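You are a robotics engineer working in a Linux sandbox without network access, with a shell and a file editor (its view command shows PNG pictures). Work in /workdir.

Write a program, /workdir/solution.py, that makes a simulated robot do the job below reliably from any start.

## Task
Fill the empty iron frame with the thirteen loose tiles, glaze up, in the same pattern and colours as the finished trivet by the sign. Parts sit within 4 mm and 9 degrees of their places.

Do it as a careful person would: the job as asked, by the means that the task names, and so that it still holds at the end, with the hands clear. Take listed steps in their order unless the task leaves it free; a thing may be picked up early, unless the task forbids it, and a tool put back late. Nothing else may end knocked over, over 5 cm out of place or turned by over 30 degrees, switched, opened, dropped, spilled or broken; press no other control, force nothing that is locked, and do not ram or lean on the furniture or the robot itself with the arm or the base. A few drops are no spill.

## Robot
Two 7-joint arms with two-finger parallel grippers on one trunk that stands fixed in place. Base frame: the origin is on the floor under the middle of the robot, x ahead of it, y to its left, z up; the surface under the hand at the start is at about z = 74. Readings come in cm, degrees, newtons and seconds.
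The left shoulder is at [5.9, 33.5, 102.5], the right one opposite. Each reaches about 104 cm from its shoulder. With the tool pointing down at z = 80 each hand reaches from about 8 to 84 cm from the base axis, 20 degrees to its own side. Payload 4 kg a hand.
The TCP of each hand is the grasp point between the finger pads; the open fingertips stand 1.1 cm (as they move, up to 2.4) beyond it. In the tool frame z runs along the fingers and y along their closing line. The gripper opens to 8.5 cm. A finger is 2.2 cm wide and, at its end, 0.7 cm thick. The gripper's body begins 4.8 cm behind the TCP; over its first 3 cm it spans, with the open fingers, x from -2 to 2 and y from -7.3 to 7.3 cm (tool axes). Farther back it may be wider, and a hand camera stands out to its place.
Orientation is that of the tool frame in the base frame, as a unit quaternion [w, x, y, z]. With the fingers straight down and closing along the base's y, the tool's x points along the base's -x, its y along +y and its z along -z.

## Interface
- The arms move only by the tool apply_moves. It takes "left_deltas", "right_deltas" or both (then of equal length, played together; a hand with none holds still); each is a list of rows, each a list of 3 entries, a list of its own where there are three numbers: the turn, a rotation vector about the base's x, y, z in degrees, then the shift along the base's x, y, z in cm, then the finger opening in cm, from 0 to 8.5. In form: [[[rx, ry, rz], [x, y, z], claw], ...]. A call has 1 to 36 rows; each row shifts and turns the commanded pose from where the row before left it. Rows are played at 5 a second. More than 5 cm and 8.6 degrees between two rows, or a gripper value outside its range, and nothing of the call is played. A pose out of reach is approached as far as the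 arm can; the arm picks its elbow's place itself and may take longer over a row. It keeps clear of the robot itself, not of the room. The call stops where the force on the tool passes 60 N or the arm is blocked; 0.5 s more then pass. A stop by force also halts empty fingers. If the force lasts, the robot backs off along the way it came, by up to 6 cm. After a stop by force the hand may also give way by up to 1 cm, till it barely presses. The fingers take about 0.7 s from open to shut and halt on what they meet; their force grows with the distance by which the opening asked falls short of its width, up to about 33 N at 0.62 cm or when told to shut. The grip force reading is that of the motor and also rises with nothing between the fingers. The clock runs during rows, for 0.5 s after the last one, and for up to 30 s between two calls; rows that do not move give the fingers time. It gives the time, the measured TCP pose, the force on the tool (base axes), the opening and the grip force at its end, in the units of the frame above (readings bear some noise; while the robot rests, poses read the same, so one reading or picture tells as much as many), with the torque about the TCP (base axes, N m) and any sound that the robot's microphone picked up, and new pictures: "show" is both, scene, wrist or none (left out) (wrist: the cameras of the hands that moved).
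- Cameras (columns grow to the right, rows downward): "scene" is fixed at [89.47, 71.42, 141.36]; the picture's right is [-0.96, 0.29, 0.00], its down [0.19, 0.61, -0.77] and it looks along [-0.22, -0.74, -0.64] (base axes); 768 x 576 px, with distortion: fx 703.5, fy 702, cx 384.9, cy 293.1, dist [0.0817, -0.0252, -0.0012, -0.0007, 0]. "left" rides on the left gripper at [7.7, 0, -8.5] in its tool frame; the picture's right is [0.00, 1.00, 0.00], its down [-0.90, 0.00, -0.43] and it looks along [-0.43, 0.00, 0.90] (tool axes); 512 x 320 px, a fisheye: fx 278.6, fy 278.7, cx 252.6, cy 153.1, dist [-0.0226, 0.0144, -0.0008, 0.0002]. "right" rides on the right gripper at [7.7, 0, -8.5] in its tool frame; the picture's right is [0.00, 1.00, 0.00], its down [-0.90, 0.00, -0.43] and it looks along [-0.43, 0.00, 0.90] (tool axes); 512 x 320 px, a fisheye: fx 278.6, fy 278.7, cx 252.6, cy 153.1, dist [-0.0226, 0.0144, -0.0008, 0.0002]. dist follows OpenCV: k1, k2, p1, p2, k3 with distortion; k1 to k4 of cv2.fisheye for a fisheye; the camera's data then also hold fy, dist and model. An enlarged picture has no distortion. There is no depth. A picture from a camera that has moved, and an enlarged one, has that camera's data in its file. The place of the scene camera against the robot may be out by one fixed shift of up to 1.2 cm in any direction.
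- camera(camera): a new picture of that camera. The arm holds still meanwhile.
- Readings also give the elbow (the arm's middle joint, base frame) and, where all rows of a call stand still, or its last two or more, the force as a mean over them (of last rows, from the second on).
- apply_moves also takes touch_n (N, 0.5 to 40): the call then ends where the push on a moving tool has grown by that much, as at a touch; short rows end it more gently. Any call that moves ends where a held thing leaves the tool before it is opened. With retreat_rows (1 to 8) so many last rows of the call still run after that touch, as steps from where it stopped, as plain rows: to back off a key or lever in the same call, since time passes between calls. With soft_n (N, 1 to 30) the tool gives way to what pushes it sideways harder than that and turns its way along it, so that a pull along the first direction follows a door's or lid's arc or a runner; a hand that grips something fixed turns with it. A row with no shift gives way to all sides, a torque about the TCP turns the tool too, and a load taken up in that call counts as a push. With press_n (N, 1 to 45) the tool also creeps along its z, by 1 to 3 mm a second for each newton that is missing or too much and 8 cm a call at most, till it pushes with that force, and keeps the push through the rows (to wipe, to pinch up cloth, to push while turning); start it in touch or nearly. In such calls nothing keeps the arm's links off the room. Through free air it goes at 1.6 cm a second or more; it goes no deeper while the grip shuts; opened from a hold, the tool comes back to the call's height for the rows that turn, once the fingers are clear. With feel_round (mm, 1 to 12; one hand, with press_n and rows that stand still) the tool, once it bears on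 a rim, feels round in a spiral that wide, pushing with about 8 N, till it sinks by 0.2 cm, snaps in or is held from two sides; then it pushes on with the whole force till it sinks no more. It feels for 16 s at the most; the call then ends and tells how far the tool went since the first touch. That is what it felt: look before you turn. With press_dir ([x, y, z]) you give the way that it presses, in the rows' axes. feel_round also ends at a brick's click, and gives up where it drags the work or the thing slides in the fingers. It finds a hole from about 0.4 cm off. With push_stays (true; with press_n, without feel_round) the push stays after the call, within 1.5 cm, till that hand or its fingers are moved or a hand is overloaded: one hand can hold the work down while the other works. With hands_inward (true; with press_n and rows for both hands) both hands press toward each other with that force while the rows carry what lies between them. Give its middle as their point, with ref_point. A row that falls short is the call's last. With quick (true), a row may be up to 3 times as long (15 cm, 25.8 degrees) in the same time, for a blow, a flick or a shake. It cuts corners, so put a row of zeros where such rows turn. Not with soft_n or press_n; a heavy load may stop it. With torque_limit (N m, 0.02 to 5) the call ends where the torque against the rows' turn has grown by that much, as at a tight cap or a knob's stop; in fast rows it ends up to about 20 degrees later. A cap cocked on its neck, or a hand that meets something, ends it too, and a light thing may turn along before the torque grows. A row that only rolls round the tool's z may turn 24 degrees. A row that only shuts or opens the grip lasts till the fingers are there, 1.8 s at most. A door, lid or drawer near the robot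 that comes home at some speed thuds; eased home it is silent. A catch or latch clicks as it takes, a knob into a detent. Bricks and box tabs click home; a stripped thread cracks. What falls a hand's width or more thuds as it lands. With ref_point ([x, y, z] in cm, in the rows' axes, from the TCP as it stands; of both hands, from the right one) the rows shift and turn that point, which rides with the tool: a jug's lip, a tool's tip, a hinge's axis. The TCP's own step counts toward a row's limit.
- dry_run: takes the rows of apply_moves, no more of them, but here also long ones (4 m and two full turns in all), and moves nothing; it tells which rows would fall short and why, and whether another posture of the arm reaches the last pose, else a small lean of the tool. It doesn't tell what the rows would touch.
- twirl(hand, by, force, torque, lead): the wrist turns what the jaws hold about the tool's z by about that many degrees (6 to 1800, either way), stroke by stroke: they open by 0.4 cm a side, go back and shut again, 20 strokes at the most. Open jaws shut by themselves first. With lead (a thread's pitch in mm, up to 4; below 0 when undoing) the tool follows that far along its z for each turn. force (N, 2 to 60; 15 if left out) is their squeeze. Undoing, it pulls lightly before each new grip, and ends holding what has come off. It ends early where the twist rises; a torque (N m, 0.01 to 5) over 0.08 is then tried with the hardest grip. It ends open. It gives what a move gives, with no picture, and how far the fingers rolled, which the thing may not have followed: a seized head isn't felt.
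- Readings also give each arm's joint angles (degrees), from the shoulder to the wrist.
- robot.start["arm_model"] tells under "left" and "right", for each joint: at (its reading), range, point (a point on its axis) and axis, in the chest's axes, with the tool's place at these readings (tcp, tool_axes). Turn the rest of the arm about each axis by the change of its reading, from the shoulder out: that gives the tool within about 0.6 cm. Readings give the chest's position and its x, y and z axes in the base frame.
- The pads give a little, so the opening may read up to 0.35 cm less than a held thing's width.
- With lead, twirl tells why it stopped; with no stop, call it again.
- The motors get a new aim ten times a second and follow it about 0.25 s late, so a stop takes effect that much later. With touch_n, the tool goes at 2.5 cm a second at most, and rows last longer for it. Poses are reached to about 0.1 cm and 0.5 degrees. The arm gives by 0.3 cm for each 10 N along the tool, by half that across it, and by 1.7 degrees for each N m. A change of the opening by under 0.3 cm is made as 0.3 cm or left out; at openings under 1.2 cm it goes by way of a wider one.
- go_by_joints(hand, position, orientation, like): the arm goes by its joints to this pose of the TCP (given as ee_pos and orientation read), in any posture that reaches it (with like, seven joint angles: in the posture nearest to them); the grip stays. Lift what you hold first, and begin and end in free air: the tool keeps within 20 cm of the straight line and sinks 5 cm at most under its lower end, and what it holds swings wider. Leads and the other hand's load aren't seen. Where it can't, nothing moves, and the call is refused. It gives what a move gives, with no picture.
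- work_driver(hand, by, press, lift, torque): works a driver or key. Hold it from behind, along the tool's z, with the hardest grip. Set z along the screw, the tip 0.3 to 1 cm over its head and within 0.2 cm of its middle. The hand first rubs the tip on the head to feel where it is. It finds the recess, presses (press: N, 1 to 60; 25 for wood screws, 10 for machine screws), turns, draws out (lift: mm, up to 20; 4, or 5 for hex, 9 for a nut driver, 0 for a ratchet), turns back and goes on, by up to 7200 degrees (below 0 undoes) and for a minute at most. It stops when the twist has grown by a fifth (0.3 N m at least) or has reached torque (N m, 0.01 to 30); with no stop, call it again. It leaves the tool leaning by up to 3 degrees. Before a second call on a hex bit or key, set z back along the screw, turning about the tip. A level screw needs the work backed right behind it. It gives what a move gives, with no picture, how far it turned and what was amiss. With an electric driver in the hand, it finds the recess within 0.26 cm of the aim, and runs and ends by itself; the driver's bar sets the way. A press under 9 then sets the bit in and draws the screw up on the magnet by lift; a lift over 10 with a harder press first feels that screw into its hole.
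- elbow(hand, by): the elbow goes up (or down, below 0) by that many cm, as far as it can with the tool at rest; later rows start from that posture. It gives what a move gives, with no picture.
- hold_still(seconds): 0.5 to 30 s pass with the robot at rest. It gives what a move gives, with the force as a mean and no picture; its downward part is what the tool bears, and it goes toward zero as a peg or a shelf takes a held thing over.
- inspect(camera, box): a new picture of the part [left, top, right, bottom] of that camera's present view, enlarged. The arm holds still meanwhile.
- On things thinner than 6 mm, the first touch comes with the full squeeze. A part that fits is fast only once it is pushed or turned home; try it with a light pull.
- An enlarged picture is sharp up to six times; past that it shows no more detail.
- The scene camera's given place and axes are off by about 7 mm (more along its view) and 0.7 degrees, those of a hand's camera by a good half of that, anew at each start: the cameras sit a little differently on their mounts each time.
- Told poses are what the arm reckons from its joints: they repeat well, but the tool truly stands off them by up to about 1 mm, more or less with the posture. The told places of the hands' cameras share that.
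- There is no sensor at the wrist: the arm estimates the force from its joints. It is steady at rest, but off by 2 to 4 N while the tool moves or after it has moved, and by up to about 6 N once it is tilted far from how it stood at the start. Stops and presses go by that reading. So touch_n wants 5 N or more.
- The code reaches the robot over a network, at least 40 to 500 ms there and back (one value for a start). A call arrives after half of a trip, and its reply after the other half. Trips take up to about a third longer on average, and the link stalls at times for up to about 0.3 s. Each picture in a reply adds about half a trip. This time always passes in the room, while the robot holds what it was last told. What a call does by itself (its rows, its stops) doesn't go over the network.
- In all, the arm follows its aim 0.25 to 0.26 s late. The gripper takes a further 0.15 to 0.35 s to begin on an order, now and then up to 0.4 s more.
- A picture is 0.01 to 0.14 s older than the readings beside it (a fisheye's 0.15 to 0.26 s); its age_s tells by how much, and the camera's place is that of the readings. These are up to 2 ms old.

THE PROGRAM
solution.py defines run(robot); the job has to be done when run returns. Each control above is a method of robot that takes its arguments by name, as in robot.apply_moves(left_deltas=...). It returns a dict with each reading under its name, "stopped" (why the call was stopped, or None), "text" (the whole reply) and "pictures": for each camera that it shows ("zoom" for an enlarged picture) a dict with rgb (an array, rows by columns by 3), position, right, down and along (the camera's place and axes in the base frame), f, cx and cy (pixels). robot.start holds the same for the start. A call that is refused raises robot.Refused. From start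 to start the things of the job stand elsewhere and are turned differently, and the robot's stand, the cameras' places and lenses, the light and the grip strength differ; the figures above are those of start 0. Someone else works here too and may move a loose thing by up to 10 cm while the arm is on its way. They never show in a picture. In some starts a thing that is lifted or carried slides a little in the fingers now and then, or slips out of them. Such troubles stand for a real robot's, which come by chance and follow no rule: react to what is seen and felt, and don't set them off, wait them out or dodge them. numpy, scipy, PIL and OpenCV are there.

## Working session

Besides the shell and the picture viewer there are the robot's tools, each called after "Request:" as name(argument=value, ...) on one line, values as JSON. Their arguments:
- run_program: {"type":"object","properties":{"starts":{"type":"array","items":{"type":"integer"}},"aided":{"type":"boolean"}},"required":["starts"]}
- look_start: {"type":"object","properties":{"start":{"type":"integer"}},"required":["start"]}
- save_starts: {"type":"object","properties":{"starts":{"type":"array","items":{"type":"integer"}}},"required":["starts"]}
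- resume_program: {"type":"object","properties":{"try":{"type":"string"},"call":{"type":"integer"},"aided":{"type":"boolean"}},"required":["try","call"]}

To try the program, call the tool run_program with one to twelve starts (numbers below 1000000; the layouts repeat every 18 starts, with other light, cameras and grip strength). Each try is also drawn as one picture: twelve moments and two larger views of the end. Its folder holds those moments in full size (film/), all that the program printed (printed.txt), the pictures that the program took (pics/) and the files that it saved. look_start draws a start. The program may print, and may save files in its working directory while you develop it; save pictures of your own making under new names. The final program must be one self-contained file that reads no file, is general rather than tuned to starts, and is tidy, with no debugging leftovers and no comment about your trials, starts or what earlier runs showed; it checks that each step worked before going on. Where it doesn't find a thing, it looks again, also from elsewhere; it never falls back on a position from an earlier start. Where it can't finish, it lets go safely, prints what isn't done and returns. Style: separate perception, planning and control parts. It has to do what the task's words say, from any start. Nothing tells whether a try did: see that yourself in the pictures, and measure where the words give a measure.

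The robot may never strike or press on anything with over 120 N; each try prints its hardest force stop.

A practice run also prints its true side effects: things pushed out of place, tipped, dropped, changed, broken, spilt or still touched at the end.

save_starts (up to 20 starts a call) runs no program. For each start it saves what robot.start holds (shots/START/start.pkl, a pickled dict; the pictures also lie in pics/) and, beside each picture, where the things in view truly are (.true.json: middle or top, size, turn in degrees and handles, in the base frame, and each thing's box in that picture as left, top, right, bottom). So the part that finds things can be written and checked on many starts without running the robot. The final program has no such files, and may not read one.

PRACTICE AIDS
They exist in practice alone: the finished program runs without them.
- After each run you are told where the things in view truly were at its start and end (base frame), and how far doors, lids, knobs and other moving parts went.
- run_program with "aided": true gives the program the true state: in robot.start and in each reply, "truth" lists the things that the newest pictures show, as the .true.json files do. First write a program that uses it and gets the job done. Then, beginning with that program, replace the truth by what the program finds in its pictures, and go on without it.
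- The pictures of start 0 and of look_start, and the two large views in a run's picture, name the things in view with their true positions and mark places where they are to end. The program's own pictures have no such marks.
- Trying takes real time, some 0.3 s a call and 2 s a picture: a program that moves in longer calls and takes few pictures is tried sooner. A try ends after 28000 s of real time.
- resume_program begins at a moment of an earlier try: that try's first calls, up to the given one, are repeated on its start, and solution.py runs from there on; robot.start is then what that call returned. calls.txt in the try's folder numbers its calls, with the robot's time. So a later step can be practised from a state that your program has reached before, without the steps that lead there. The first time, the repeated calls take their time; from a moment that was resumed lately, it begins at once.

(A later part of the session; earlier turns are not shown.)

Request:
run_program(starts=[1,2,4,6,8,11,12,16], aided=true)

```text
start 1: the program ran to its end; ended at 35 s after 19 calls; force stops 0; side effects: none; picture: runs/006_start1/film.png
truly, at the start (base frame, cm): empty iron frame middle [64.3, 5.0, 75.1], turned -77.0 degrees; star tile middle [87.0, -3.1, 74.8], turned 78.0 degrees; green petal tile middle [59.6, 22.0, 74.8], turned 24.0 degrees; green petal tile middle [69.6, -21.9, 74.8], turned -9.0 degrees; green petal tile middle [76.0, 30.3, 74.8], turned -148.0 degrees; green petal tile middle [61.9, -11.5, 74.8], turned 86.0 degrees; blue petal tile middle [68.6, -10.6, 74.8], turned 52.0 degrees; blue petal tile middle [67.0, 32.6, 74.8], turned -61.0 degrees; blue petal tile middle [53.2, -15.4, 74.8], turned 95.0 degrees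; blue petal tile middle [69.1, 21.9, 74.8], turned 76.0 degrees; corner tile middle [57.1, 34.7, 74.8], turned 117.0 degrees; corner tile middle [56.5, -28.5, 74.8], turned 175.0 degrees; corner tile middle [79.2, 11.6, 74.8], turned 2.0 degrees; corner tile middle [83.6, -19.5, 74.8], turned 103.0 degrees
truly, at the end (base frame, cm): empty iron frame middle [64.3, 5.0, 75.1], turned -77.0 degrees; star tile middle [87.0, -3.1, 74.8], turned 78.0 degrees; green petal tile middle [59.6, 22.0, 74.8], turned 24.0 degrees; green petal tile middle [69.6, -21.9, 74.8], turned -9.0 degrees; green petal tile middle [76.0, 30.3, 74.8], turned -148.0 degrees; green petal tile middle [61.9, -11.5, 74.8], turned 86.0 degrees; blue petal tile middle [68.6, -10.6, 74.8], turned 52.0 degrees; blue petal tile middle [67.0, 32.6, 74.8], turned -61.0 degrees; blue petal tile middle [53.2, -15.4, 74.8], turned 95.0 degrees; blue petal tile middle [69.1, 21.9, 74.8], turned 76.0 degrees; corner tile middle [57.1, 34.7, 74.8], turned 117.0 degrees; corner tile middle [56.5, -28.5, 74.8], turned 175.0 degrees; corner tile middle [79.2, 11.6, 74.8], turned 2.0 degrees; corner tile middle [83.6, -19.5, 74.8], turned 103.0 degrees; finished trivet middle [94.4, 11.0, 75.5], turned -108.0 degrees
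  [1] t=5.8 ['travel', 'run'] left [48.53, 19.98, 100.15] w=8.51 F=[-0.7, -2.1, -0.3] J=[35, 7, 12, 114, 13, 37, -32] 
  [2] picture 0 ['run', 'run'] f=306.9
  [3] t=11.7 ['travel', 'run'] right [48.67, -16.99, 99.97] w=8.51 F=[-0.7, -0.4, 1.2] J=[38, 9, 11, 112, 15, 38, -37] 
  [4] picture 1 ['run', 'run'] f=306.0
  [5] t=14.0 ['travel', 'run'] right [72.66, -17.06, 99.99] w=8.51 F=[-0.5, -0.5, -0.2] J=[20, 37, 8, 67, 2, 52, -17] 
  [6] picture 2 ['run', 'run'] f=305.7
  [7] t=16.6 ['travel', 'run'] left [72.62, 19.96, 99.92] w=8.51 F=[-1.3, -1.1, 1.5] J=[18, 36, 9, 70, 0, 50, -12] 
  [8] picture 3 ['run', 'run'] f=305.8
  [9] t=19.5 ['travel', 'run'] right [44.93, -34.95, 100.06] w=8.51 F=[0.8, 0.8, -0.3] J=[2, 14, 6, 99, -2, 67, 5] 
  [10] t=21.6 ['travel', 'run'] left [57.32, 7.83, 86.42] w=8.51 F=[-1.1, -0.5, 1.3] J=[26, 34, 0, 100, 2, 26, -4] 
  [11] picture 4 ['run', 'run'] f=473.2
  [12] t=25.6 ['travel', 'run'] left [59.63, 21.95, 81.64] w=8.51 F=[-2.2, 0.1, 0.5] J=[27, 47, 27, 84, -25, 54, -72] 
  [13] picture 5 ['run', 'run'] f=931.3
  [14] t=29.1 ['travel', 'run'] left [58.51, 27.25, 86.58] w=8.51 F=[-0.7, 0.9, 0.3] J=[1, 29, -5, 113, 2, 13, 3] 
  [15] picture 6 ['run', 'run'] f=1235.8
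  [16] t=31.3 ['travel', 'run'] left [59.07, 19.02, 80.04] w=8.51 F=[-1.4, -0.2, 1.9] J=[14, 47, -1, 83, 1, 50, -5] 
  [17] picture 7 ['run', 'run'] f=849.9
  [18] t=34.8 ['travel', 'run'] left [59.54, 22.02, 81.65] w=8.51 F=[-0.7, -1.9, 0.6] J=[-2, 48, -25, 82, 23, 55, 72] 
  [19] picture 8 ['run', 'run'] f=932.1

start 2: the program ran to its end; ended at 35 s after 19 calls; force stops 0; side effects: none; picture: runs/006_start2/film.png
truly, at the start (base frame, cm): empty iron frame middle [67.1, 3.7, 75.1], turned -94.0 degrees; star tile middle [77.3, -11.1, 74.8], turned 48.0 degrees; green petal tile middle [53.1, 16.2, 74.8], turned 6.0 degrees; green petal tile middle [67.6, -18.1, 74.8], turned 43.0 degrees; green petal tile middle [78.5, 23.9, 74.8], turned 159.0 degrees; green petal tile middle [53.9, -8.6, 74.8], turned 132.0 degrees; blue petal tile middle [64.5, -9.9, 74.8], turned 69.0 degrees; blue petal tile middle [63.5, 29.3, 74.8], turned -44.0 degrees; blue petal tile middle [50.2, -17.1, 74.8], turned 122.0 degrees; blue petal tile middle [68.9, 21.0, 74.8], turned 23.0 degrees; corner tile middle [62.1, 38.8, 74.8], turned 76.0 degrees; corner tile middle [69.6, -31.6, 74.8], turned -154.0 degrees; corner tile middle [80.1, 15.3, 74.8], turned 12.0 degrees; corner tile middle [77.4, -20.5, 74.8], turned 97.0 degrees
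truly, at the end (base frame, cm): empty iron frame middle [67.1, 3.7, 75.1], turned -94.0 degrees; star tile middle [77.3, -11.1, 74.8], turned 48.0 degrees; green petal tile middle [53.1, 16.2, 74.8], turned 6.0 degrees; green petal tile middle [67.6, -18.1, 74.8], turned 43.0 degrees; green petal tile middle [78.5, 23.9, 74.8], turned 159.0 degrees; green petal tile middle [53.9, -8.6, 74.8], turned 132.0 degrees; blue petal tile middle [64.5, -9.9, 74.8], turned 69.0 degrees; blue petal tile middle [63.5, 29.3, 74.8], turned -44.0 degrees; blue petal tile middle [50.2, -17.1, 74.8], turned 122.0 degrees; blue petal tile middle [68.9, 21.0, 74.8], turned 23.0 degrees; corner tile middle [62.1, 38.8, 74.8], turned 76.0 degrees; corner tile middle [69.6, -31.6, 74.8], turned -154.0 degrees; corner tile middle [80.1, 15.3, 74.8], turned 12.0 degrees; corner tile middle [77.4, -20.5, 74.8], turned 97.0 degrees; finished trivet middle [93.0, -3.0, 75.5], turned -106.0 degrees
  [1] t=5.8 ['travel', 'run'] left [48.62, 19.96, 100.11] w=8.51 F=[0.3, 1.1, -0.5] J=[20, 7, -4, 114, 17, 37, -35] 
  [2] picture 0 ['run', 'run'] f=307.1
  [3] t=11.7 ['travel', 'run'] right [48.63, -17.02, 100.01] w=8.51 F=[-0.3, 0.2, -0.6] J=[40, 9, 14, 112, 15, 38, -38] 
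  [4] picture 1 ['run', 'run'] f=305.8
  [5] t=14.1 ['travel', 'run'] right [72.58, -17.09, 99.93] w=8.51 F=[0.1, 0.0, -0.6] J=[22, 37, 10, 68, 1, 51, -16] 
  [6] picture 2 ['run', 'run'] f=305.7
  [7] t=16.4 ['travel', 'run'] left [72.59, 20.05, 100.11] w=8.51 F=[-0.7, 0.9, 0.2] J=[12, 36, -4, 69, 10, 51, -19] 
  [8] picture 3 ['run', 'run'] f=306.9
  [9] t=19.4 ['travel', 'run'] right [45.0, -34.95, 100.08] w=8.51 F=[1.8, 2.3, 0.7] J=[3, 14, 8, 99, -2, 67, 6] 
  [10] t=21.6 ['travel', 'run'] left [60.23, 6.54, 86.32] w=8.51 F=[-0.4, 0.9, 0.3] J=[19, 38, -11, 92, 14, 30, -12] 
  [11] picture 4 ['run', 'run'] f=470.9
  [12] t=25.5 ['travel', 'run'] left [53.1, 16.19, 81.59] w=8.51 F=[1.8, 0.9, -0.4] J=[30, 41, 18, 94, -16, 48, -86] 
  [13] picture 5 ['run', 'run'] f=931.3
  [14] t=29.1 ['travel', 'run'] left [51.96, 21.47, 86.69] w=8.51 F=[0.5, 1.3, -1.4] J=[13, 24, -3, 122, 20, 9, -24] 
  [15] picture 6 ['run', 'run'] f=1248.5
  [16] t=31.0 ['travel', 'run'] left [52.56, 13.25, 80.07] w=8.51 F=[1.0, 1.2, -0.5] J=[16, 43, -11, 93, 11, 45, -22] 
  [17] picture 7 ['run', 'run'] f=850.5
  [18] t=34.6 ['travel', 'run'] left [53.09, 16.26, 81.58] w=8.51 F=[2.0, 1.3, -0.7] J=[-1, 46, -35, 92, 32, 52, 54] 
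  [19] picture 8 ['run', 'run'] f=925.8

start 4: the program ran to its end; ended at 41 s after 19 calls; force stops 0; side effects: none; picture: runs/006_start4/film.png
truly, at the start (base frame, cm): empty iron frame middle [64.0, 5.3, 75.1], turned -92.0 degrees; star tile middle [79.9, -13.4, 74.8], turned 44.0 degrees; green petal tile middle [53.8, 19.6, 74.8], turned 50.0 degrees; green petal tile middle [66.1, -16.4, 74.8], turned -13.0 degrees; green petal tile middle [77.5, 29.1, 74.8], turned -171.0 degrees; green petal tile middle [53.6, -9.5, 74.8], turned 141.0 degrees; blue petal tile middle [72.5, -7.9, 74.8], turned 99.0 degrees; blue petal tile middle [64.9, 27.8, 74.8], turned -22.0 degrees; blue petal tile middle [51.1, -16.8, 74.8], turned 93.0 degrees; blue petal tile middle [64.1, 20.2, 74.8], turned 79.0 degrees; corner tile middle [59.6, 39.6, 74.8], turned 56.0 degrees; corner tile middle [61.0, -28.0, 74.8], turned -146.0 degrees; corner tile middle [81.1, 17.7, 74.8], turned 23.0 degrees; corner tile middle [90.4, -14.9, 74.8], turned 150.0 degrees
truly, at the end (base frame, cm): empty iron frame middle [64.0, 5.3, 75.1], turned -92.0 degrees; star tile middle [79.9, -13.4, 74.8], turned 44.0 degrees; green petal tile middle [53.8, 19.6, 74.8], turned 50.0 degrees; green petal tile middle [66.1, -16.4, 74.8], turned -13.0 degrees; green petal tile middle [77.5, 29.1, 74.8], turned -171.0 degrees; green petal tile middle [53.6, -9.5, 74.8], turned 141.0 degrees; blue petal tile middle [72.5, -7.9, 74.8], turned 99.0 degrees; blue petal tile middle [64.9, 27.8, 74.8], turned -22.0 degrees; blue petal tile middle [51.1, -16.8, 74.8], turned 93.0 degrees; blue petal tile middle [64.1, 20.2, 74.8], turned 79.0 degrees; corner tile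 middle [59.6, 39.6, 74.8], turned 56.0 degrees; corner tile middle [61.0, -28.0, 74.8], turned -146.0 degrees; corner tile middle [81.1, 17.7, 74.8], turned 23.0 degrees; corner tile middle [90.4, -14.9, 74.8], turned 150.0 degrees; finished trivet middle [85.0, 3.3, 75.5], turned -90.0 degrees
  [1] t=5.9 ['travel', 'run'] left [48.62, 19.99, 100.12] w=8.53 F=[-1.8, -0.7, 0.7] J=[31, 7, 8, 114, 14, 37, -32] 
  [2] picture 0 ['run', 'run'] f=307.1
  [3] t=12.6 ['travel', 'run'] right [48.72, -17.15, 99.98] w=8.53 F=[0.5, -0.9, -0.6] J=[31, 9, 4, 112, 18, 38, -39] 
  [4] picture 1 ['run', 'run'] f=306.0
  [5] t=15.6 ['travel', 'run'] right [72.58, -17.02, 100.02] w=8.53 F=[1.0, -0.5, -0.5] J=[17, 37, 2, 68, 7, 52, -19] 
  [6] picture 2 ['run', 'run'] f=305.8
  [7] t=18.5 ['travel', 'run'] left [72.65, 19.95, 100.05] w=8.53 F=[-2.9, -0.1, -0.6] J=[17, 36, 6, 69, 2, 50, -14] 
  [8] picture 3 ['run', 'run'] f=306.9
  [9] t=22.1 ['travel', 'run'] right [45.07, -35.02, 100.0] w=8.53 F=[0.0, -0.3, -0.8] J=[-3, 14, 0, 99, 0, 67, 3] 
  [10] t=24.5 ['travel', 'run'] left [57.0, 8.13, 86.39] w=8.53 F=[-1.1, -2.5, 0.6] J=[24, 34, -3, 100, 5, 26, -6] 
  [11] picture 4 ['run', 'run'] f=472.9
  [12] t=29.1 ['travel', 'run'] left [53.82, 19.63, 81.67] w=8.53 F=[-3.1, 0.4, -0.8] J=[32, 42, 26, 95, -23, 48, -76] 
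  [13] picture 5 ['run', 'run'] f=931.3
  [14] t=33.3 ['travel', 'run'] left [52.7, 24.9, 86.57] w=8.53 F=[-1.9, -1.0, -1.4] J=[7, 24, -3, 122, 8, 9, -7] 
  [15] picture 6 ['run', 'run'] f=1247.1
  [16] t=35.9 ['travel', 'run'] left [53.23, 16.67, 80.07] w=8.53 F=[-1.8, -0.4, -0.8] J=[16, 42, -4, 94, 4, 44, -12] 
  [17] picture 7 ['run', 'run'] f=844.6
  [18] t=40.0 ['travel', 'run'] left [53.89, 19.57, 81.61] w=8.53 F=[-2.3, -1.4, -1.3] J=[-2, 44, -28, 93, 26, 49, 62] 
  [19] picture 8 ['run', 'run'] f=931.3

start 6: the program ran to its end; ended at 36 s after 19 calls; force stops 0; side effects: none; picture: runs/006_start6/film.png
truly, at the start (base frame, cm): empty iron frame middle [64.8, 6.2, 75.1], turned -87.0 degrees; star tile middle [76.7, -7.0, 74.8], turned 23.0 degrees; green petal tile middle [49.2, 9.6, 74.8], turned 28.0 degrees; green petal tile middle [66.1, -20.1, 74.8], turned 33.0 degrees; green petal tile middle [82.0, 23.5, 74.8], turned -180.0 degrees; green petal tile middle [52.9, -9.8, 74.8], turned 138.0 degrees; blue petal tile middle [66.7, -10.7, 74.8], turned 64.0 degrees; blue petal tile middle [63.1, 30.3, 74.8], turned -25.0 degrees; blue petal tile middle [53.2, -19.2, 74.8], turned 120.0 degrees; blue petal tile middle [64.2, 21.5, 74.8], turned 61.0 degrees; corner tile middle [66.6, 40.6, 74.8], turned 105.0 degrees; corner tile middle [58.0, -29.4, 74.8], turned 180.0 degrees; corner tile middle [83.2, 14.6, 74.8], turned 17.0 degrees; corner tile middle [78.9, -22.5, 74.8], turned 131.0 degrees
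truly, at the end (base frame, cm): empty iron frame middle [64.8, 6.2, 75.1], turned -87.0 degrees; star tile middle [76.7, -7.0, 74.8], turned 23.0 degrees; green petal tile middle [49.2, 9.6, 74.8], turned 28.0 degrees; green petal tile middle [66.1, -20.1, 74.8], turned 33.0 degrees; green petal tile middle [82.0, 23.5, 74.8], turned -180.0 degrees; green petal tile middle [52.9, -9.8, 74.8], turned 138.0 degrees; blue petal tile middle [66.7, -10.7, 74.8], turned 64.0 degrees; blue petal tile middle [63.1, 30.3, 74.8], turned -25.0 degrees; blue petal tile middle [53.2, -19.2, 74.8], turned 120.0 degrees; blue petal tile middle [64.2, 21.5, 74.8], turned 61.0 degrees; corner tile middle [66.6, 40.6, 74.8], turned 105.0 degrees; corner tile middle [58.0, -29.4, 74.8], turned 180.0 degrees; corner tile middle [83.2, 14.6, 74.8], turned 17.0 degrees; corner tile middle [78.9, -22.5, 74.8], turned 131.0 degrees; finished trivet middle [93.0, -1.6, 75.5], turned -71.0 degrees
  [1] t=5.8 ['travel', 'run'] left [48.67, 20.05, 99.97] w=8.51 F=[0.1, 1.0, 0.7] J=[32, 7, 10, 114, 14, 37, -32] 
  [2] picture 0 ['run', 'run'] f=304.6
  [3] t=11.8 ['travel', 'run'] right [48.45, -17.02, 100.16] w=8.51 F=[1.6, -1.1, -0.5] J=[36, 8, 8, 112, 17, 38, -39] 
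  [4] picture 1 ['run', 'run'] f=308.0
  [5] t=14.5 ['travel', 'run'] right [72.64, -17.03, 99.98] w=8.51 F=[2.4, -2.1, 0.1] J=[19, 37, 5, 68, 4, 51, -18] 
  [6] picture 2 ['run', 'run'] f=306.0
  [7] t=16.9 ['travel', 'run'] left [72.63, 20.05, 99.99] w=8.51 F=[-0.2, 1.0, 0.6] J=[17, 36, 7, 70, 2, 50, -13] 
  [8] picture 3 ['run', 'run'] f=306.9
  [9] t=19.9 ['travel', 'run'] right [44.96, -35.03, 99.94] w=8.51 F=[1.0, -1.0, 1.9] J=[0, 14, 4, 99, -1, 67, 4] 
  [10] t=22.1 ['travel', 'run'] left [57.86, 8.95, 86.41] w=8.51 F=[1.7, 0.7, 0.9] J=[22, 35, -3, 99, 4, 26, -3] 
  [11] picture 4 ['run', 'run'] f=472.9
  [12] t=26.2 ['travel', 'run'] left [63.04, 30.41, 81.63] w=8.51 F=[0.7, 1.1, 1.6] J=[16, 50, 25, 78, -22, 58, -66] 
  [13] picture 5 ['run', 'run'] f=937.7
  [14] t=29.9 ['travel', 'run'] left [61.94, 35.55, 86.6] w=8.51 F=[0.0, 0.8, 0.8] J=[-15, 33, -12, 106, -1, 17, 17] 
  [15] picture 6 ['run', 'run'] f=1235.8
  [16] t=31.9 ['travel', 'run'] left [62.54, 27.39, 80.1] w=8.51 F=[-0.5, 0.0, 1.0] J=[4, 49, -2, 78, 2, 53, 3] 
  [17] picture 7 ['run', 'run'] f=851.2
  [18] t=35.5 ['travel', 'run'] left [63.22, 30.3, 81.49] w=8.51 F=[0.4, -1.2, 0.4] J=[-10, 51, -25, 76, 23, 58, 81] 
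  [19] picture 8 ['run', 'run'] f=925.0

start 8: the program ran to its end; ended at 42 s after 19 calls; force stops 0; side effects: none; picture: runs/006_start8/film.png
truly, at the start (base frame, cm): empty iron frame middle [65.8, 5.0, 75.1], turned -93.0 degrees; star tile middle [82.2, -6.2, 74.8], turned 49.0 degrees; green petal tile middle [54.1, 19.7, 74.8], turned 41.0 degrees; green petal tile middle [66.8, -22.7, 74.8], turned 58.0 degrees; green petal tile middle [82.6, 24.7, 74.8], turned 171.0 degrees; green petal tile middle [49.0, -5.4, 74.8], turned 118.0 degrees; blue petal tile middle [70.5, -10.4, 74.8], turned 82.0 degrees; blue petal tile middle [69.9, 26.4, 74.8], turned -11.0 degrees; blue petal tile middle [54.9, -17.1, 74.8], turned 117.0 degrees; blue petal tile middle [67.9, 18.2, 74.8], turned 61.0 degrees; corner tile middle [51.7, 37.4, 74.8], turned 78.0 degrees; corner tile middle [56.7, -27.2, 74.8], turned -162.0 degrees; corner tile middle [78.0, 17.1, 74.8], turned -4.0 degrees; corner tile middle [77.6, -20.0, 74.8], turned 110.0 degrees
truly, at the end (base frame, cm): empty iron frame middle [65.8, 5.0, 75.1], turned -93.0 degrees; star tile middle [82.2, -6.2, 74.8], turned 49.0 degrees; green petal tile middle [54.1, 19.7, 74.8], turned 41.0 degrees; green petal tile middle [66.8, -22.7, 74.8], turned 58.0 degrees; green petal tile middle [82.6, 24.7, 74.8], turned 171.0 degrees; green petal tile middle [49.0, -5.4, 74.8], turned 118.0 degrees; blue petal tile middle [70.5, -10.4, 74.8], turned 82.0 degrees; blue petal tile middle [69.9, 26.4, 74.8], turned -11.0 degrees; blue petal tile middle [54.9, -17.1, 74.8], turned 117.0 degrees; blue petal tile middle [67.9, 18.2, 74.8], turned 61.0 degrees; corner tile middle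 [51.7, 37.4, 74.8], turned 78.0 degrees; corner tile middle [56.7, -27.2, 74.8], turned -162.0 degrees; corner tile middle [78.0, 17.1, 74.8], turned -4.0 degrees; corner tile middle [77.6, -20.0, 74.8], turned 110.0 degrees; finished trivet middle [93.5, 10.7, 75.5], turned -74.0 degrees
  [1] t=6.0 ['travel', 'run'] left [48.53, 19.89, 99.99] w=8.52 F=[2.4, -0.3, -0.8] J=[23, 7, 0, 114, 16, 37, -34] 
  [2] picture 0 ['run', 'run'] f=305.6
  [3] t=12.7 ['travel', 'run'] right [48.43, -17.1, 100.1] w=8.52 F=[1.2, 1.7, -0.1] J=[31, 8, 3, 112, 18, 38, -40] 
  [4] picture 1 ['run', 'run'] f=306.7
  [5] t=16.0 ['travel', 'run'] right [72.63, -17.05, 100.01] w=8.52 F=[1.0, 1.1, -0.4] J=[17, 37, 1, 68, 8, 52, -20] 
  [6] picture 2 ['run', 'run'] f=305.8
  [7] t=19.3 ['travel', 'run'] left [72.64, 20.04, 100.04] w=8.52 F=[1.2, -1.2, -1.7] J=[15, 36, 2, 69, 6, 50, -16] 
  [8] picture 3 ['run', 'run'] f=307.2
  [9] t=23.0 ['travel', 'run'] right [44.96, -34.95, 100.1] w=8.52 F=[0.3, -0.3, -0.7] J=[-4, 14, -1, 99, 0, 67, 3] 
  [10] t=25.5 ['travel', 'run'] left [58.88, 7.82, 86.41] w=8.52 F=[2.0, 0.0, -3.2] J=[21, 36, -6, 96, 8, 28, -8] 
  [11] picture 4 ['run', 'run'] f=473.2
  [12] t=30.2 ['travel', 'run'] left [54.12, 19.68, 81.62] w=8.52 F=[0.2, -1.9, -3.5] J=[29, 42, 22, 94, -20, 48, -79] 
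  [13] picture 5 ['run', 'run'] f=932.1
  [14] t=34.5 ['travel', 'run'] left [53.03, 25.04, 86.53] w=8.52 F=[1.5, 0.4, -3.1] J=[6, 24, -4, 122, 11, 9, -11] 
  [15] picture 6 ['run', 'run'] f=1242.8
  [16] t=37.3 ['travel', 'run'] left [53.6, 16.7, 80.1] w=8.52 F=[2.5, -0.6, -2.8] J=[14, 43, -7, 93, 7, 44, -14] 
  [17] picture 7 ['run', 'run'] f=849.2
  [18] t=41.6 ['travel', 'run'] left [54.05, 19.73, 81.58] w=8.52 F=[2.6, 0.4, -2.7] J=[-3, 45, -31, 93, 28, 50, 61] 
  [19] picture 8 ['run', 'run'] f=931.3

start 11: the program ran to its end; ended at 41 s after 19 calls; force stops 0; side effects: none; picture: runs/006_start11/film.png
truly, at the start (base frame, cm): empty iron frame middle [63.3, 3.9, 75.1], turned -81.0 degrees; star tile middle [79.3, -13.7, 74.8], turned 10.0 degrees; green petal tile middle [55.0, 17.5, 74.8], turned 29.0 degrees; green petal tile middle [71.6, -18.4, 74.8], turned -12.0 degrees; green petal tile middle [76.1, 27.4, 74.8], turned -153.0 degrees; green petal tile middle [59.2, -10.9, 74.8], turned 127.0 degrees; blue petal tile middle [69.4, -10.4, 74.8], turned 50.0 degrees; blue petal tile middle [66.5, 32.2, 74.8], turned -34.0 degrees; blue petal tile middle [46.8, -5.7, 74.8], turned 74.0 degrees; blue petal tile middle [64.1, 19.4, 74.8], turned 73.0 degrees; corner tile middle [56.9, 33.8, 74.8], turned 64.0 degrees; corner tile middle [58.7, -26.2, 74.8], turned -177.0 degrees; corner tile middle [78.1, 16.8, 74.8], turned 23.0 degrees; corner tile middle [94.5, -15.1, 74.8], turned 120.0 degrees
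truly, at the end (base frame, cm): empty iron frame middle [63.3, 3.9, 75.1], turned -81.0 degrees; star tile middle [79.3, -13.7, 74.8], turned 10.0 degrees; green petal tile middle [55.0, 17.5, 74.8], turned 29.0 degrees; green petal tile middle [71.6, -18.4, 74.8], turned -12.0 degrees; green petal tile middle [76.1, 27.4, 74.8], turned -153.0 degrees; green petal tile middle [59.2, -10.9, 74.8], turned 127.0 degrees; blue petal tile middle [69.4, -10.4, 74.8], turned 50.0 degrees; blue petal tile middle [66.5, 32.2, 74.8], turned -34.0 degrees; blue petal tile middle [46.8, -5.7, 74.8], turned 74.0 degrees; blue petal tile middle [64.1, 19.4, 74.8], turned 73.0 degrees; corner tile middle [56.9, 33.8, 74.8], turned 64.0 degrees; corner tile middle [58.7, -26.2, 74.8], turned -177.0 degrees; corner tile middle [78.1, 16.8, 74.8], turned 23.0 degrees; corner tile middle [94.5, -15.1, 74.8], turned 120.0 degrees; finished trivet middle [94.7, 13.1, 75.5], turned -121.0 degrees
  [1] t=5.9 ['travel', 'run'] left [48.61, 20.04, 99.97] w=8.53 F=[0.9, 2.8, 2.5] J=[15, 8, -9, 114, 18, 37, -37] 
  [2] picture 0 ['run', 'run'] f=305.8
  [3] t=12.4 ['travel', 'run'] right [48.72, -16.97, 100.02] w=8.53 F=[0.9, 0.3, 0.2] J=[45, 9, 20, 112, 12, 38, -35] 
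  [4] picture 1 ['run', 'run'] f=306.1
  [5] t=15.4 ['travel', 'run'] right [72.56, -16.97, 99.99] w=8.53 F=[1.4, 0.1, 0.8] J=[24, 37, 14, 68, -3, 51, -13] 
  [6] picture 2 ['run', 'run'] f=305.8
  [7] t=18.5 ['travel', 'run'] left [72.61, 20.02, 100.02] w=8.53 F=[2.3, 2.1, 0.9] J=[9, 36, -8, 69, 14, 51, -21] 
  [8] picture 3 ['run', 'run'] f=305.8
  [9] t=22.1 ['travel', 'run'] right [45.02, -35.01, 99.98] w=8.53 F=[0.5, 0.9, 1.3] J=[7, 14, 14, 100, -4, 66, 7] 
  [10] t=24.7 ['travel', 'run'] left [56.34, 6.71, 86.39] w=8.53 F=[1.7, 2.7, 2.5] J=[19, 35, -14, 99, 21, 28, -21] 
  [11] picture 4 ['run', 'run'] f=470.7
  [12] t=29.2 ['travel', 'run'] left [54.98, 17.46, 81.65] w=8.53 F=[0.5, 0.1, 0.7] J=[25, 42, 12, 91, -11, 48, -89] 
  [13] picture 5 ['run', 'run'] f=931.3
  [14] t=33.4 ['travel', 'run'] left [53.88, 22.71, 86.52] w=8.53 F=[-0.5, 1.3, 0.6] J=[7, 26, -7, 120, 23, 10, -24] 
  [15] picture 6 ['run', 'run'] f=1238.6
  [16] t=35.9 ['travel', 'run'] left [54.5, 14.52, 80.12] w=8.53 F=[0.4, 0.1, 0.4] J=[11, 46, -17, 89, 16, 48, -24] 
  [17] picture 7 ['run', 'run'] f=849.9
  [18] t=40.0 ['travel', 'run'] left [54.99, 17.58, 81.49] w=8.53 F=[1.1, 0.5, 0.2] J=[-5, 49, -40, 90, 36, 54, 54] 
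  [19] picture 8 ['run', 'run'] f=924.2

start 12: the program ran to its end; ended at 42 s after 19 calls; force stops 0; side effects: none; picture: runs/006_start12/film.png
truly, at the start (base frame, cm): empty iron frame middle [64.7, 5.3, 75.1], turned -88.0 degrees; star tile middle [83.1, -2.5, 74.8], turned 40.0 degrees; green petal tile middle [51.2, 11.9, 74.8], turned 14.0 degrees; green petal tile middle [68.4, -20.9, 74.8], turned 44.0 degrees; green petal tile middle [77.3, 26.8, 74.8], turned 147.0 degrees; green petal tile middle [51.9, -7.1, 74.8], turned 81.0 degrees; blue petal tile middle [63.2, -9.0, 74.8], turned 87.0 degrees; blue petal tile middle [60.8, 25.6, 74.8], turned -68.0 degrees; blue petal tile middle [52.1, -15.8, 74.8], turned 76.0 degrees; blue petal tile middle [63.8, 18.2, 74.8], turned 71.0 degrees; corner tile middle [54.6, 37.6, 74.8], turned 76.0 degrees; corner tile middle [65.5, -30.7, 74.8], turned -164.0 degrees; corner tile middle [80.8, 16.1, 74.8], turned 51.0 degrees; corner tile middle [78.7, -22.8, 74.8], turned 103.0 degrees
truly, at the end (base frame, cm): empty iron frame middle [64.7, 5.3, 75.1], turned -88.0 degrees; star tile middle [83.1, -2.5, 74.8], turned 40.0 degrees; green petal tile middle [51.2, 11.9, 74.8], turned 14.0 degrees; green petal tile middle [68.4, -20.9, 74.8], turned 44.0 degrees; green petal tile middle [77.3, 26.8, 74.8], turned 147.0 degrees; green petal tile middle [51.9, -7.1, 74.8], turned 81.0 degrees; blue petal tile middle [63.2, -9.0, 74.8], turned 87.0 degrees; blue petal tile middle [60.8, 25.6, 74.8], turned -68.0 degrees; blue petal tile middle [52.1, -15.8, 74.8], turned 76.0 degrees; blue petal tile middle [63.8, 18.2, 74.8], turned 71.0 degrees; corner tile middle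 [54.6, 37.6, 74.8], turned 76.0 degrees; corner tile middle [65.5, -30.7, 74.8], turned -164.0 degrees; corner tile middle [80.8, 16.1, 74.8], turned 51.0 degrees; corner tile middle [78.7, -22.8, 74.8], turned 103.0 degrees
  [1] t=6.0 ['travel', 'run'] left [48.53, 20.04, 100.07] w=8.52 F=[-0.2, 1.9, 1.7] J=[40, 7, 19, 114, 12, 37, -30] 
  [2] picture 0 ['run', 'run'] f=306.9
  [3] t=12.7 ['travel', 'run'] right [48.71, -17.0, 100.12] w=8.52 F=[-0.6, 1.3, 3.9] J=[30, 9, 3, 111, 18, 39, -40] 
  [4] picture 1 ['run', 'run'] f=307.1
  [5] t=15.8 ['travel', 'run'] right [72.6, -17.06, 100.08] w=8.52 F=[-0.3, 1.9, 2.6] J=[17, 37, 1, 68, 8, 51, -20] 
  [6] picture 2 ['run', 'run'] f=306.9
  [7] t=19.1 ['travel', 'run'] left [72.62, 20.02, 100.06] w=8.52 F=[-0.6, 1.1, 0.4] J=[21, 36, 14, 70, -4, 50, -9] 
  [8] picture 3 ['run', 'run'] f=306.9
  [9] t=22.8 ['travel', 'run'] right [44.94, -34.92, 100.01] w=8.52 F=[0.4, 2.4, -0.1] J=[-4, 14, 0, 99, 0, 67, 3] 
  [10] t=25.4 ['travel', 'run'] left [57.8, 8.09, 86.4] w=8.52 F=[0.7, 1.8, -1.0] J=[27, 35, 2, 99, -3, 27, 2] 
  [11] picture 4 ['run', 'run'] f=470.9
  [12] t=30.1 ['travel', 'run'] left [60.74, 25.65, 81.6] w=8.52 F=[0.7, 0.1, 0.9] J=[25, 49, 32, 82, -28, 57, -66] 
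  [13] picture 5 ['run', 'run'] f=931.3
  [14] t=34.5 ['travel', 'run'] left [59.69, 30.91, 86.72] w=8.52 F=[1.1, 1.0, 0.9] J=[-4, 30, -5, 111, -7, 15, 16] 
  [15] picture 6 ['run', 'run'] f=1260.1
  [16] t=37.1 ['travel', 'run'] left [60.22, 22.63, 80.04] w=8.52 F=[0.4, 2.7, 1.6] J=[14, 47, 6, 82, -5, 50, 3] 
  [17] picture 7 ['run', 'run'] f=849.9
  [18] t=41.4 ['travel', 'run'] left [60.86, 25.66, 81.63] w=8.52 F=[0.6, 0.1, 0.1] J=[-3, 48, -19, 80, 17, 54, 80] 
  [19] picture 8 ['run', 'run'] f=931.3

start 16: the program ran to its end; ended at 34 s after 19 calls; force stops 0; side effects: none; picture: runs/006_start16/film.png
truly, at the start (base frame, cm): empty iron frame middle [67.3, 3.8, 75.1], turned -86.0 degrees; star tile middle [76.8, -9.8, 74.8], turned 37.0 degrees; green petal tile middle [58.4, 18.6, 74.8], turned 16.0 degrees; green petal tile middle [75.4, -17.7, 74.8], turned 29.0 degrees; green petal tile middle [78.4, 25.6, 74.8], turned 147.0 degrees; green petal tile middle [50.1, 3.9, 74.8], turned 103.0 degrees; blue petal tile middle [64.3, -11.6, 74.8], turned 72.0 degrees; blue petal tile middle [60.6, 31.0, 74.8], turned -61.0 degrees; blue petal tile middle [56.0, -18.7, 74.8], turned 100.0 degrees; blue petal tile middle [67.2, 23.2, 74.8], turned 59.0 degrees; corner tile middle [78.0, 37.9, 74.8], turned 71.0 degrees; corner tile middle [66.9, -28.8, 74.8], turned 169.0 degrees; corner tile middle [82.6, 10.9, 74.8], turned 50.0 degrees; corner tile middle [88.7, -20.8, 74.8], turned 141.0 degrees
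truly, at the end (base frame, cm): empty iron frame middle [67.3, 3.8, 75.1], turned -86.0 degrees; star tile middle [76.8, -9.8, 74.8], turned 37.0 degrees; green petal tile middle [58.4, 18.6, 74.8], turned 16.0 degrees; green petal tile middle [75.4, -17.7, 74.8], turned 29.0 degrees; green petal tile middle [78.4, 25.6, 74.8], turned 147.0 degrees; green petal tile middle [50.1, 3.9, 74.8], turned 103.0 degrees; blue petal tile middle [64.3, -11.6, 74.8], turned 72.0 degrees; blue petal tile middle [60.6, 31.0, 74.8], turned -61.0 degrees; blue petal tile middle [56.0, -18.7, 74.8], turned 100.0 degrees; blue petal tile middle [67.2, 23.2, 74.8], turned 59.0 degrees; corner tile middle [78.0, 37.9, 74.8], turned 71.0 degrees; corner tile middle [66.9, -28.8, 74.8], turned 169.0 degrees; corner tile middle [82.6, 10.9, 74.8], turned 50.0 degrees; corner tile middle [88.7, -20.8, 74.8], turned 141.0 degrees; finished trivet middle [92.6, -4.9, 75.5], turned -75.0 degrees
  [1] t=5.8 ['travel', 'run'] left [48.59, 19.9, 99.88] w=8.51 F=[1.3, -1.5, -1.2] J=[39, 7, 17, 114, 12, 36, -31] 
  [2] picture 0 ['run', 'run'] f=304.6
  [3] t=11.6 ['travel', 'run'] right [48.57, -17.03, 100.13] w=8.51 F=[-1.2, 0.0, -2.0] J=[27, 9, -1, 112, 19, 39, -41] 
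  [4] picture 1 ['run', 'run'] f=308.0
  [5] t=14.1 ['travel', 'run'] right [72.63, -17.12, 100.05] w=8.51 F=[0.2, 0.8, -0.4] J=[15, 37, -2, 67, 10, 52, -22] 
  [6] picture 2 ['run', 'run'] f=306.9
  [7] t=16.6 ['travel', 'run'] left [72.54, 19.96, 100.04] w=8.51 F=[0.1, -1.8, -1.2] J=[20, 36, 13, 70, -3, 50, -10] 
  [8] picture 3 ['run', 'run'] f=307.1
  [9] t=19.4 ['travel', 'run'] right [44.98, -35.0, 99.93] w=8.51 F=[0.0, 1.0, -0.5] J=[-6, 14, -4, 99, 1, 67, 2] 
  [10] t=21.6 ['travel', 'run'] left [60.35, 6.62, 86.35] w=8.51 F=[3.5, 0.4, 0.2] J=[28, 38, 2, 92, -1, 30, 0] 
  [11] picture 4 ['run', 'run'] f=470.7
  [12] t=25.5 ['travel', 'run'] left [58.38, 18.73, 81.63] w=8.51 F=[1.3, -1.0, 0.0] J=[33, 47, 31, 85, -28, 55, -74] 
  [13] picture 5 ['run', 'run'] f=937.7
  [14] t=29.0 ['travel', 'run'] left [57.32, 23.84, 86.57] w=8.51 F=[1.5, -0.4, 1.1] J=[11, 28, 1, 114, -1, 13, 0] 
  [15] picture 6 ['run', 'run'] f=1245.6
  [16] t=30.8 ['travel', 'run'] left [57.87, 15.72, 80.08] w=8.51 F=[0.1, 3.4, 0.5] J=[20, 47, 2, 83, -2, 50, -6] 
  [17] picture 7 ['run', 'run'] f=845.9
  [18] t=34.3 ['travel', 'run'] left [58.37, 18.56, 81.59] w=8.51 F=[0.4, 0.2, -1.2] J=[3, 48, -22, 83, 20, 54, 70] 
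  [19] picture 8 ['run', 'run'] f=930.5
```

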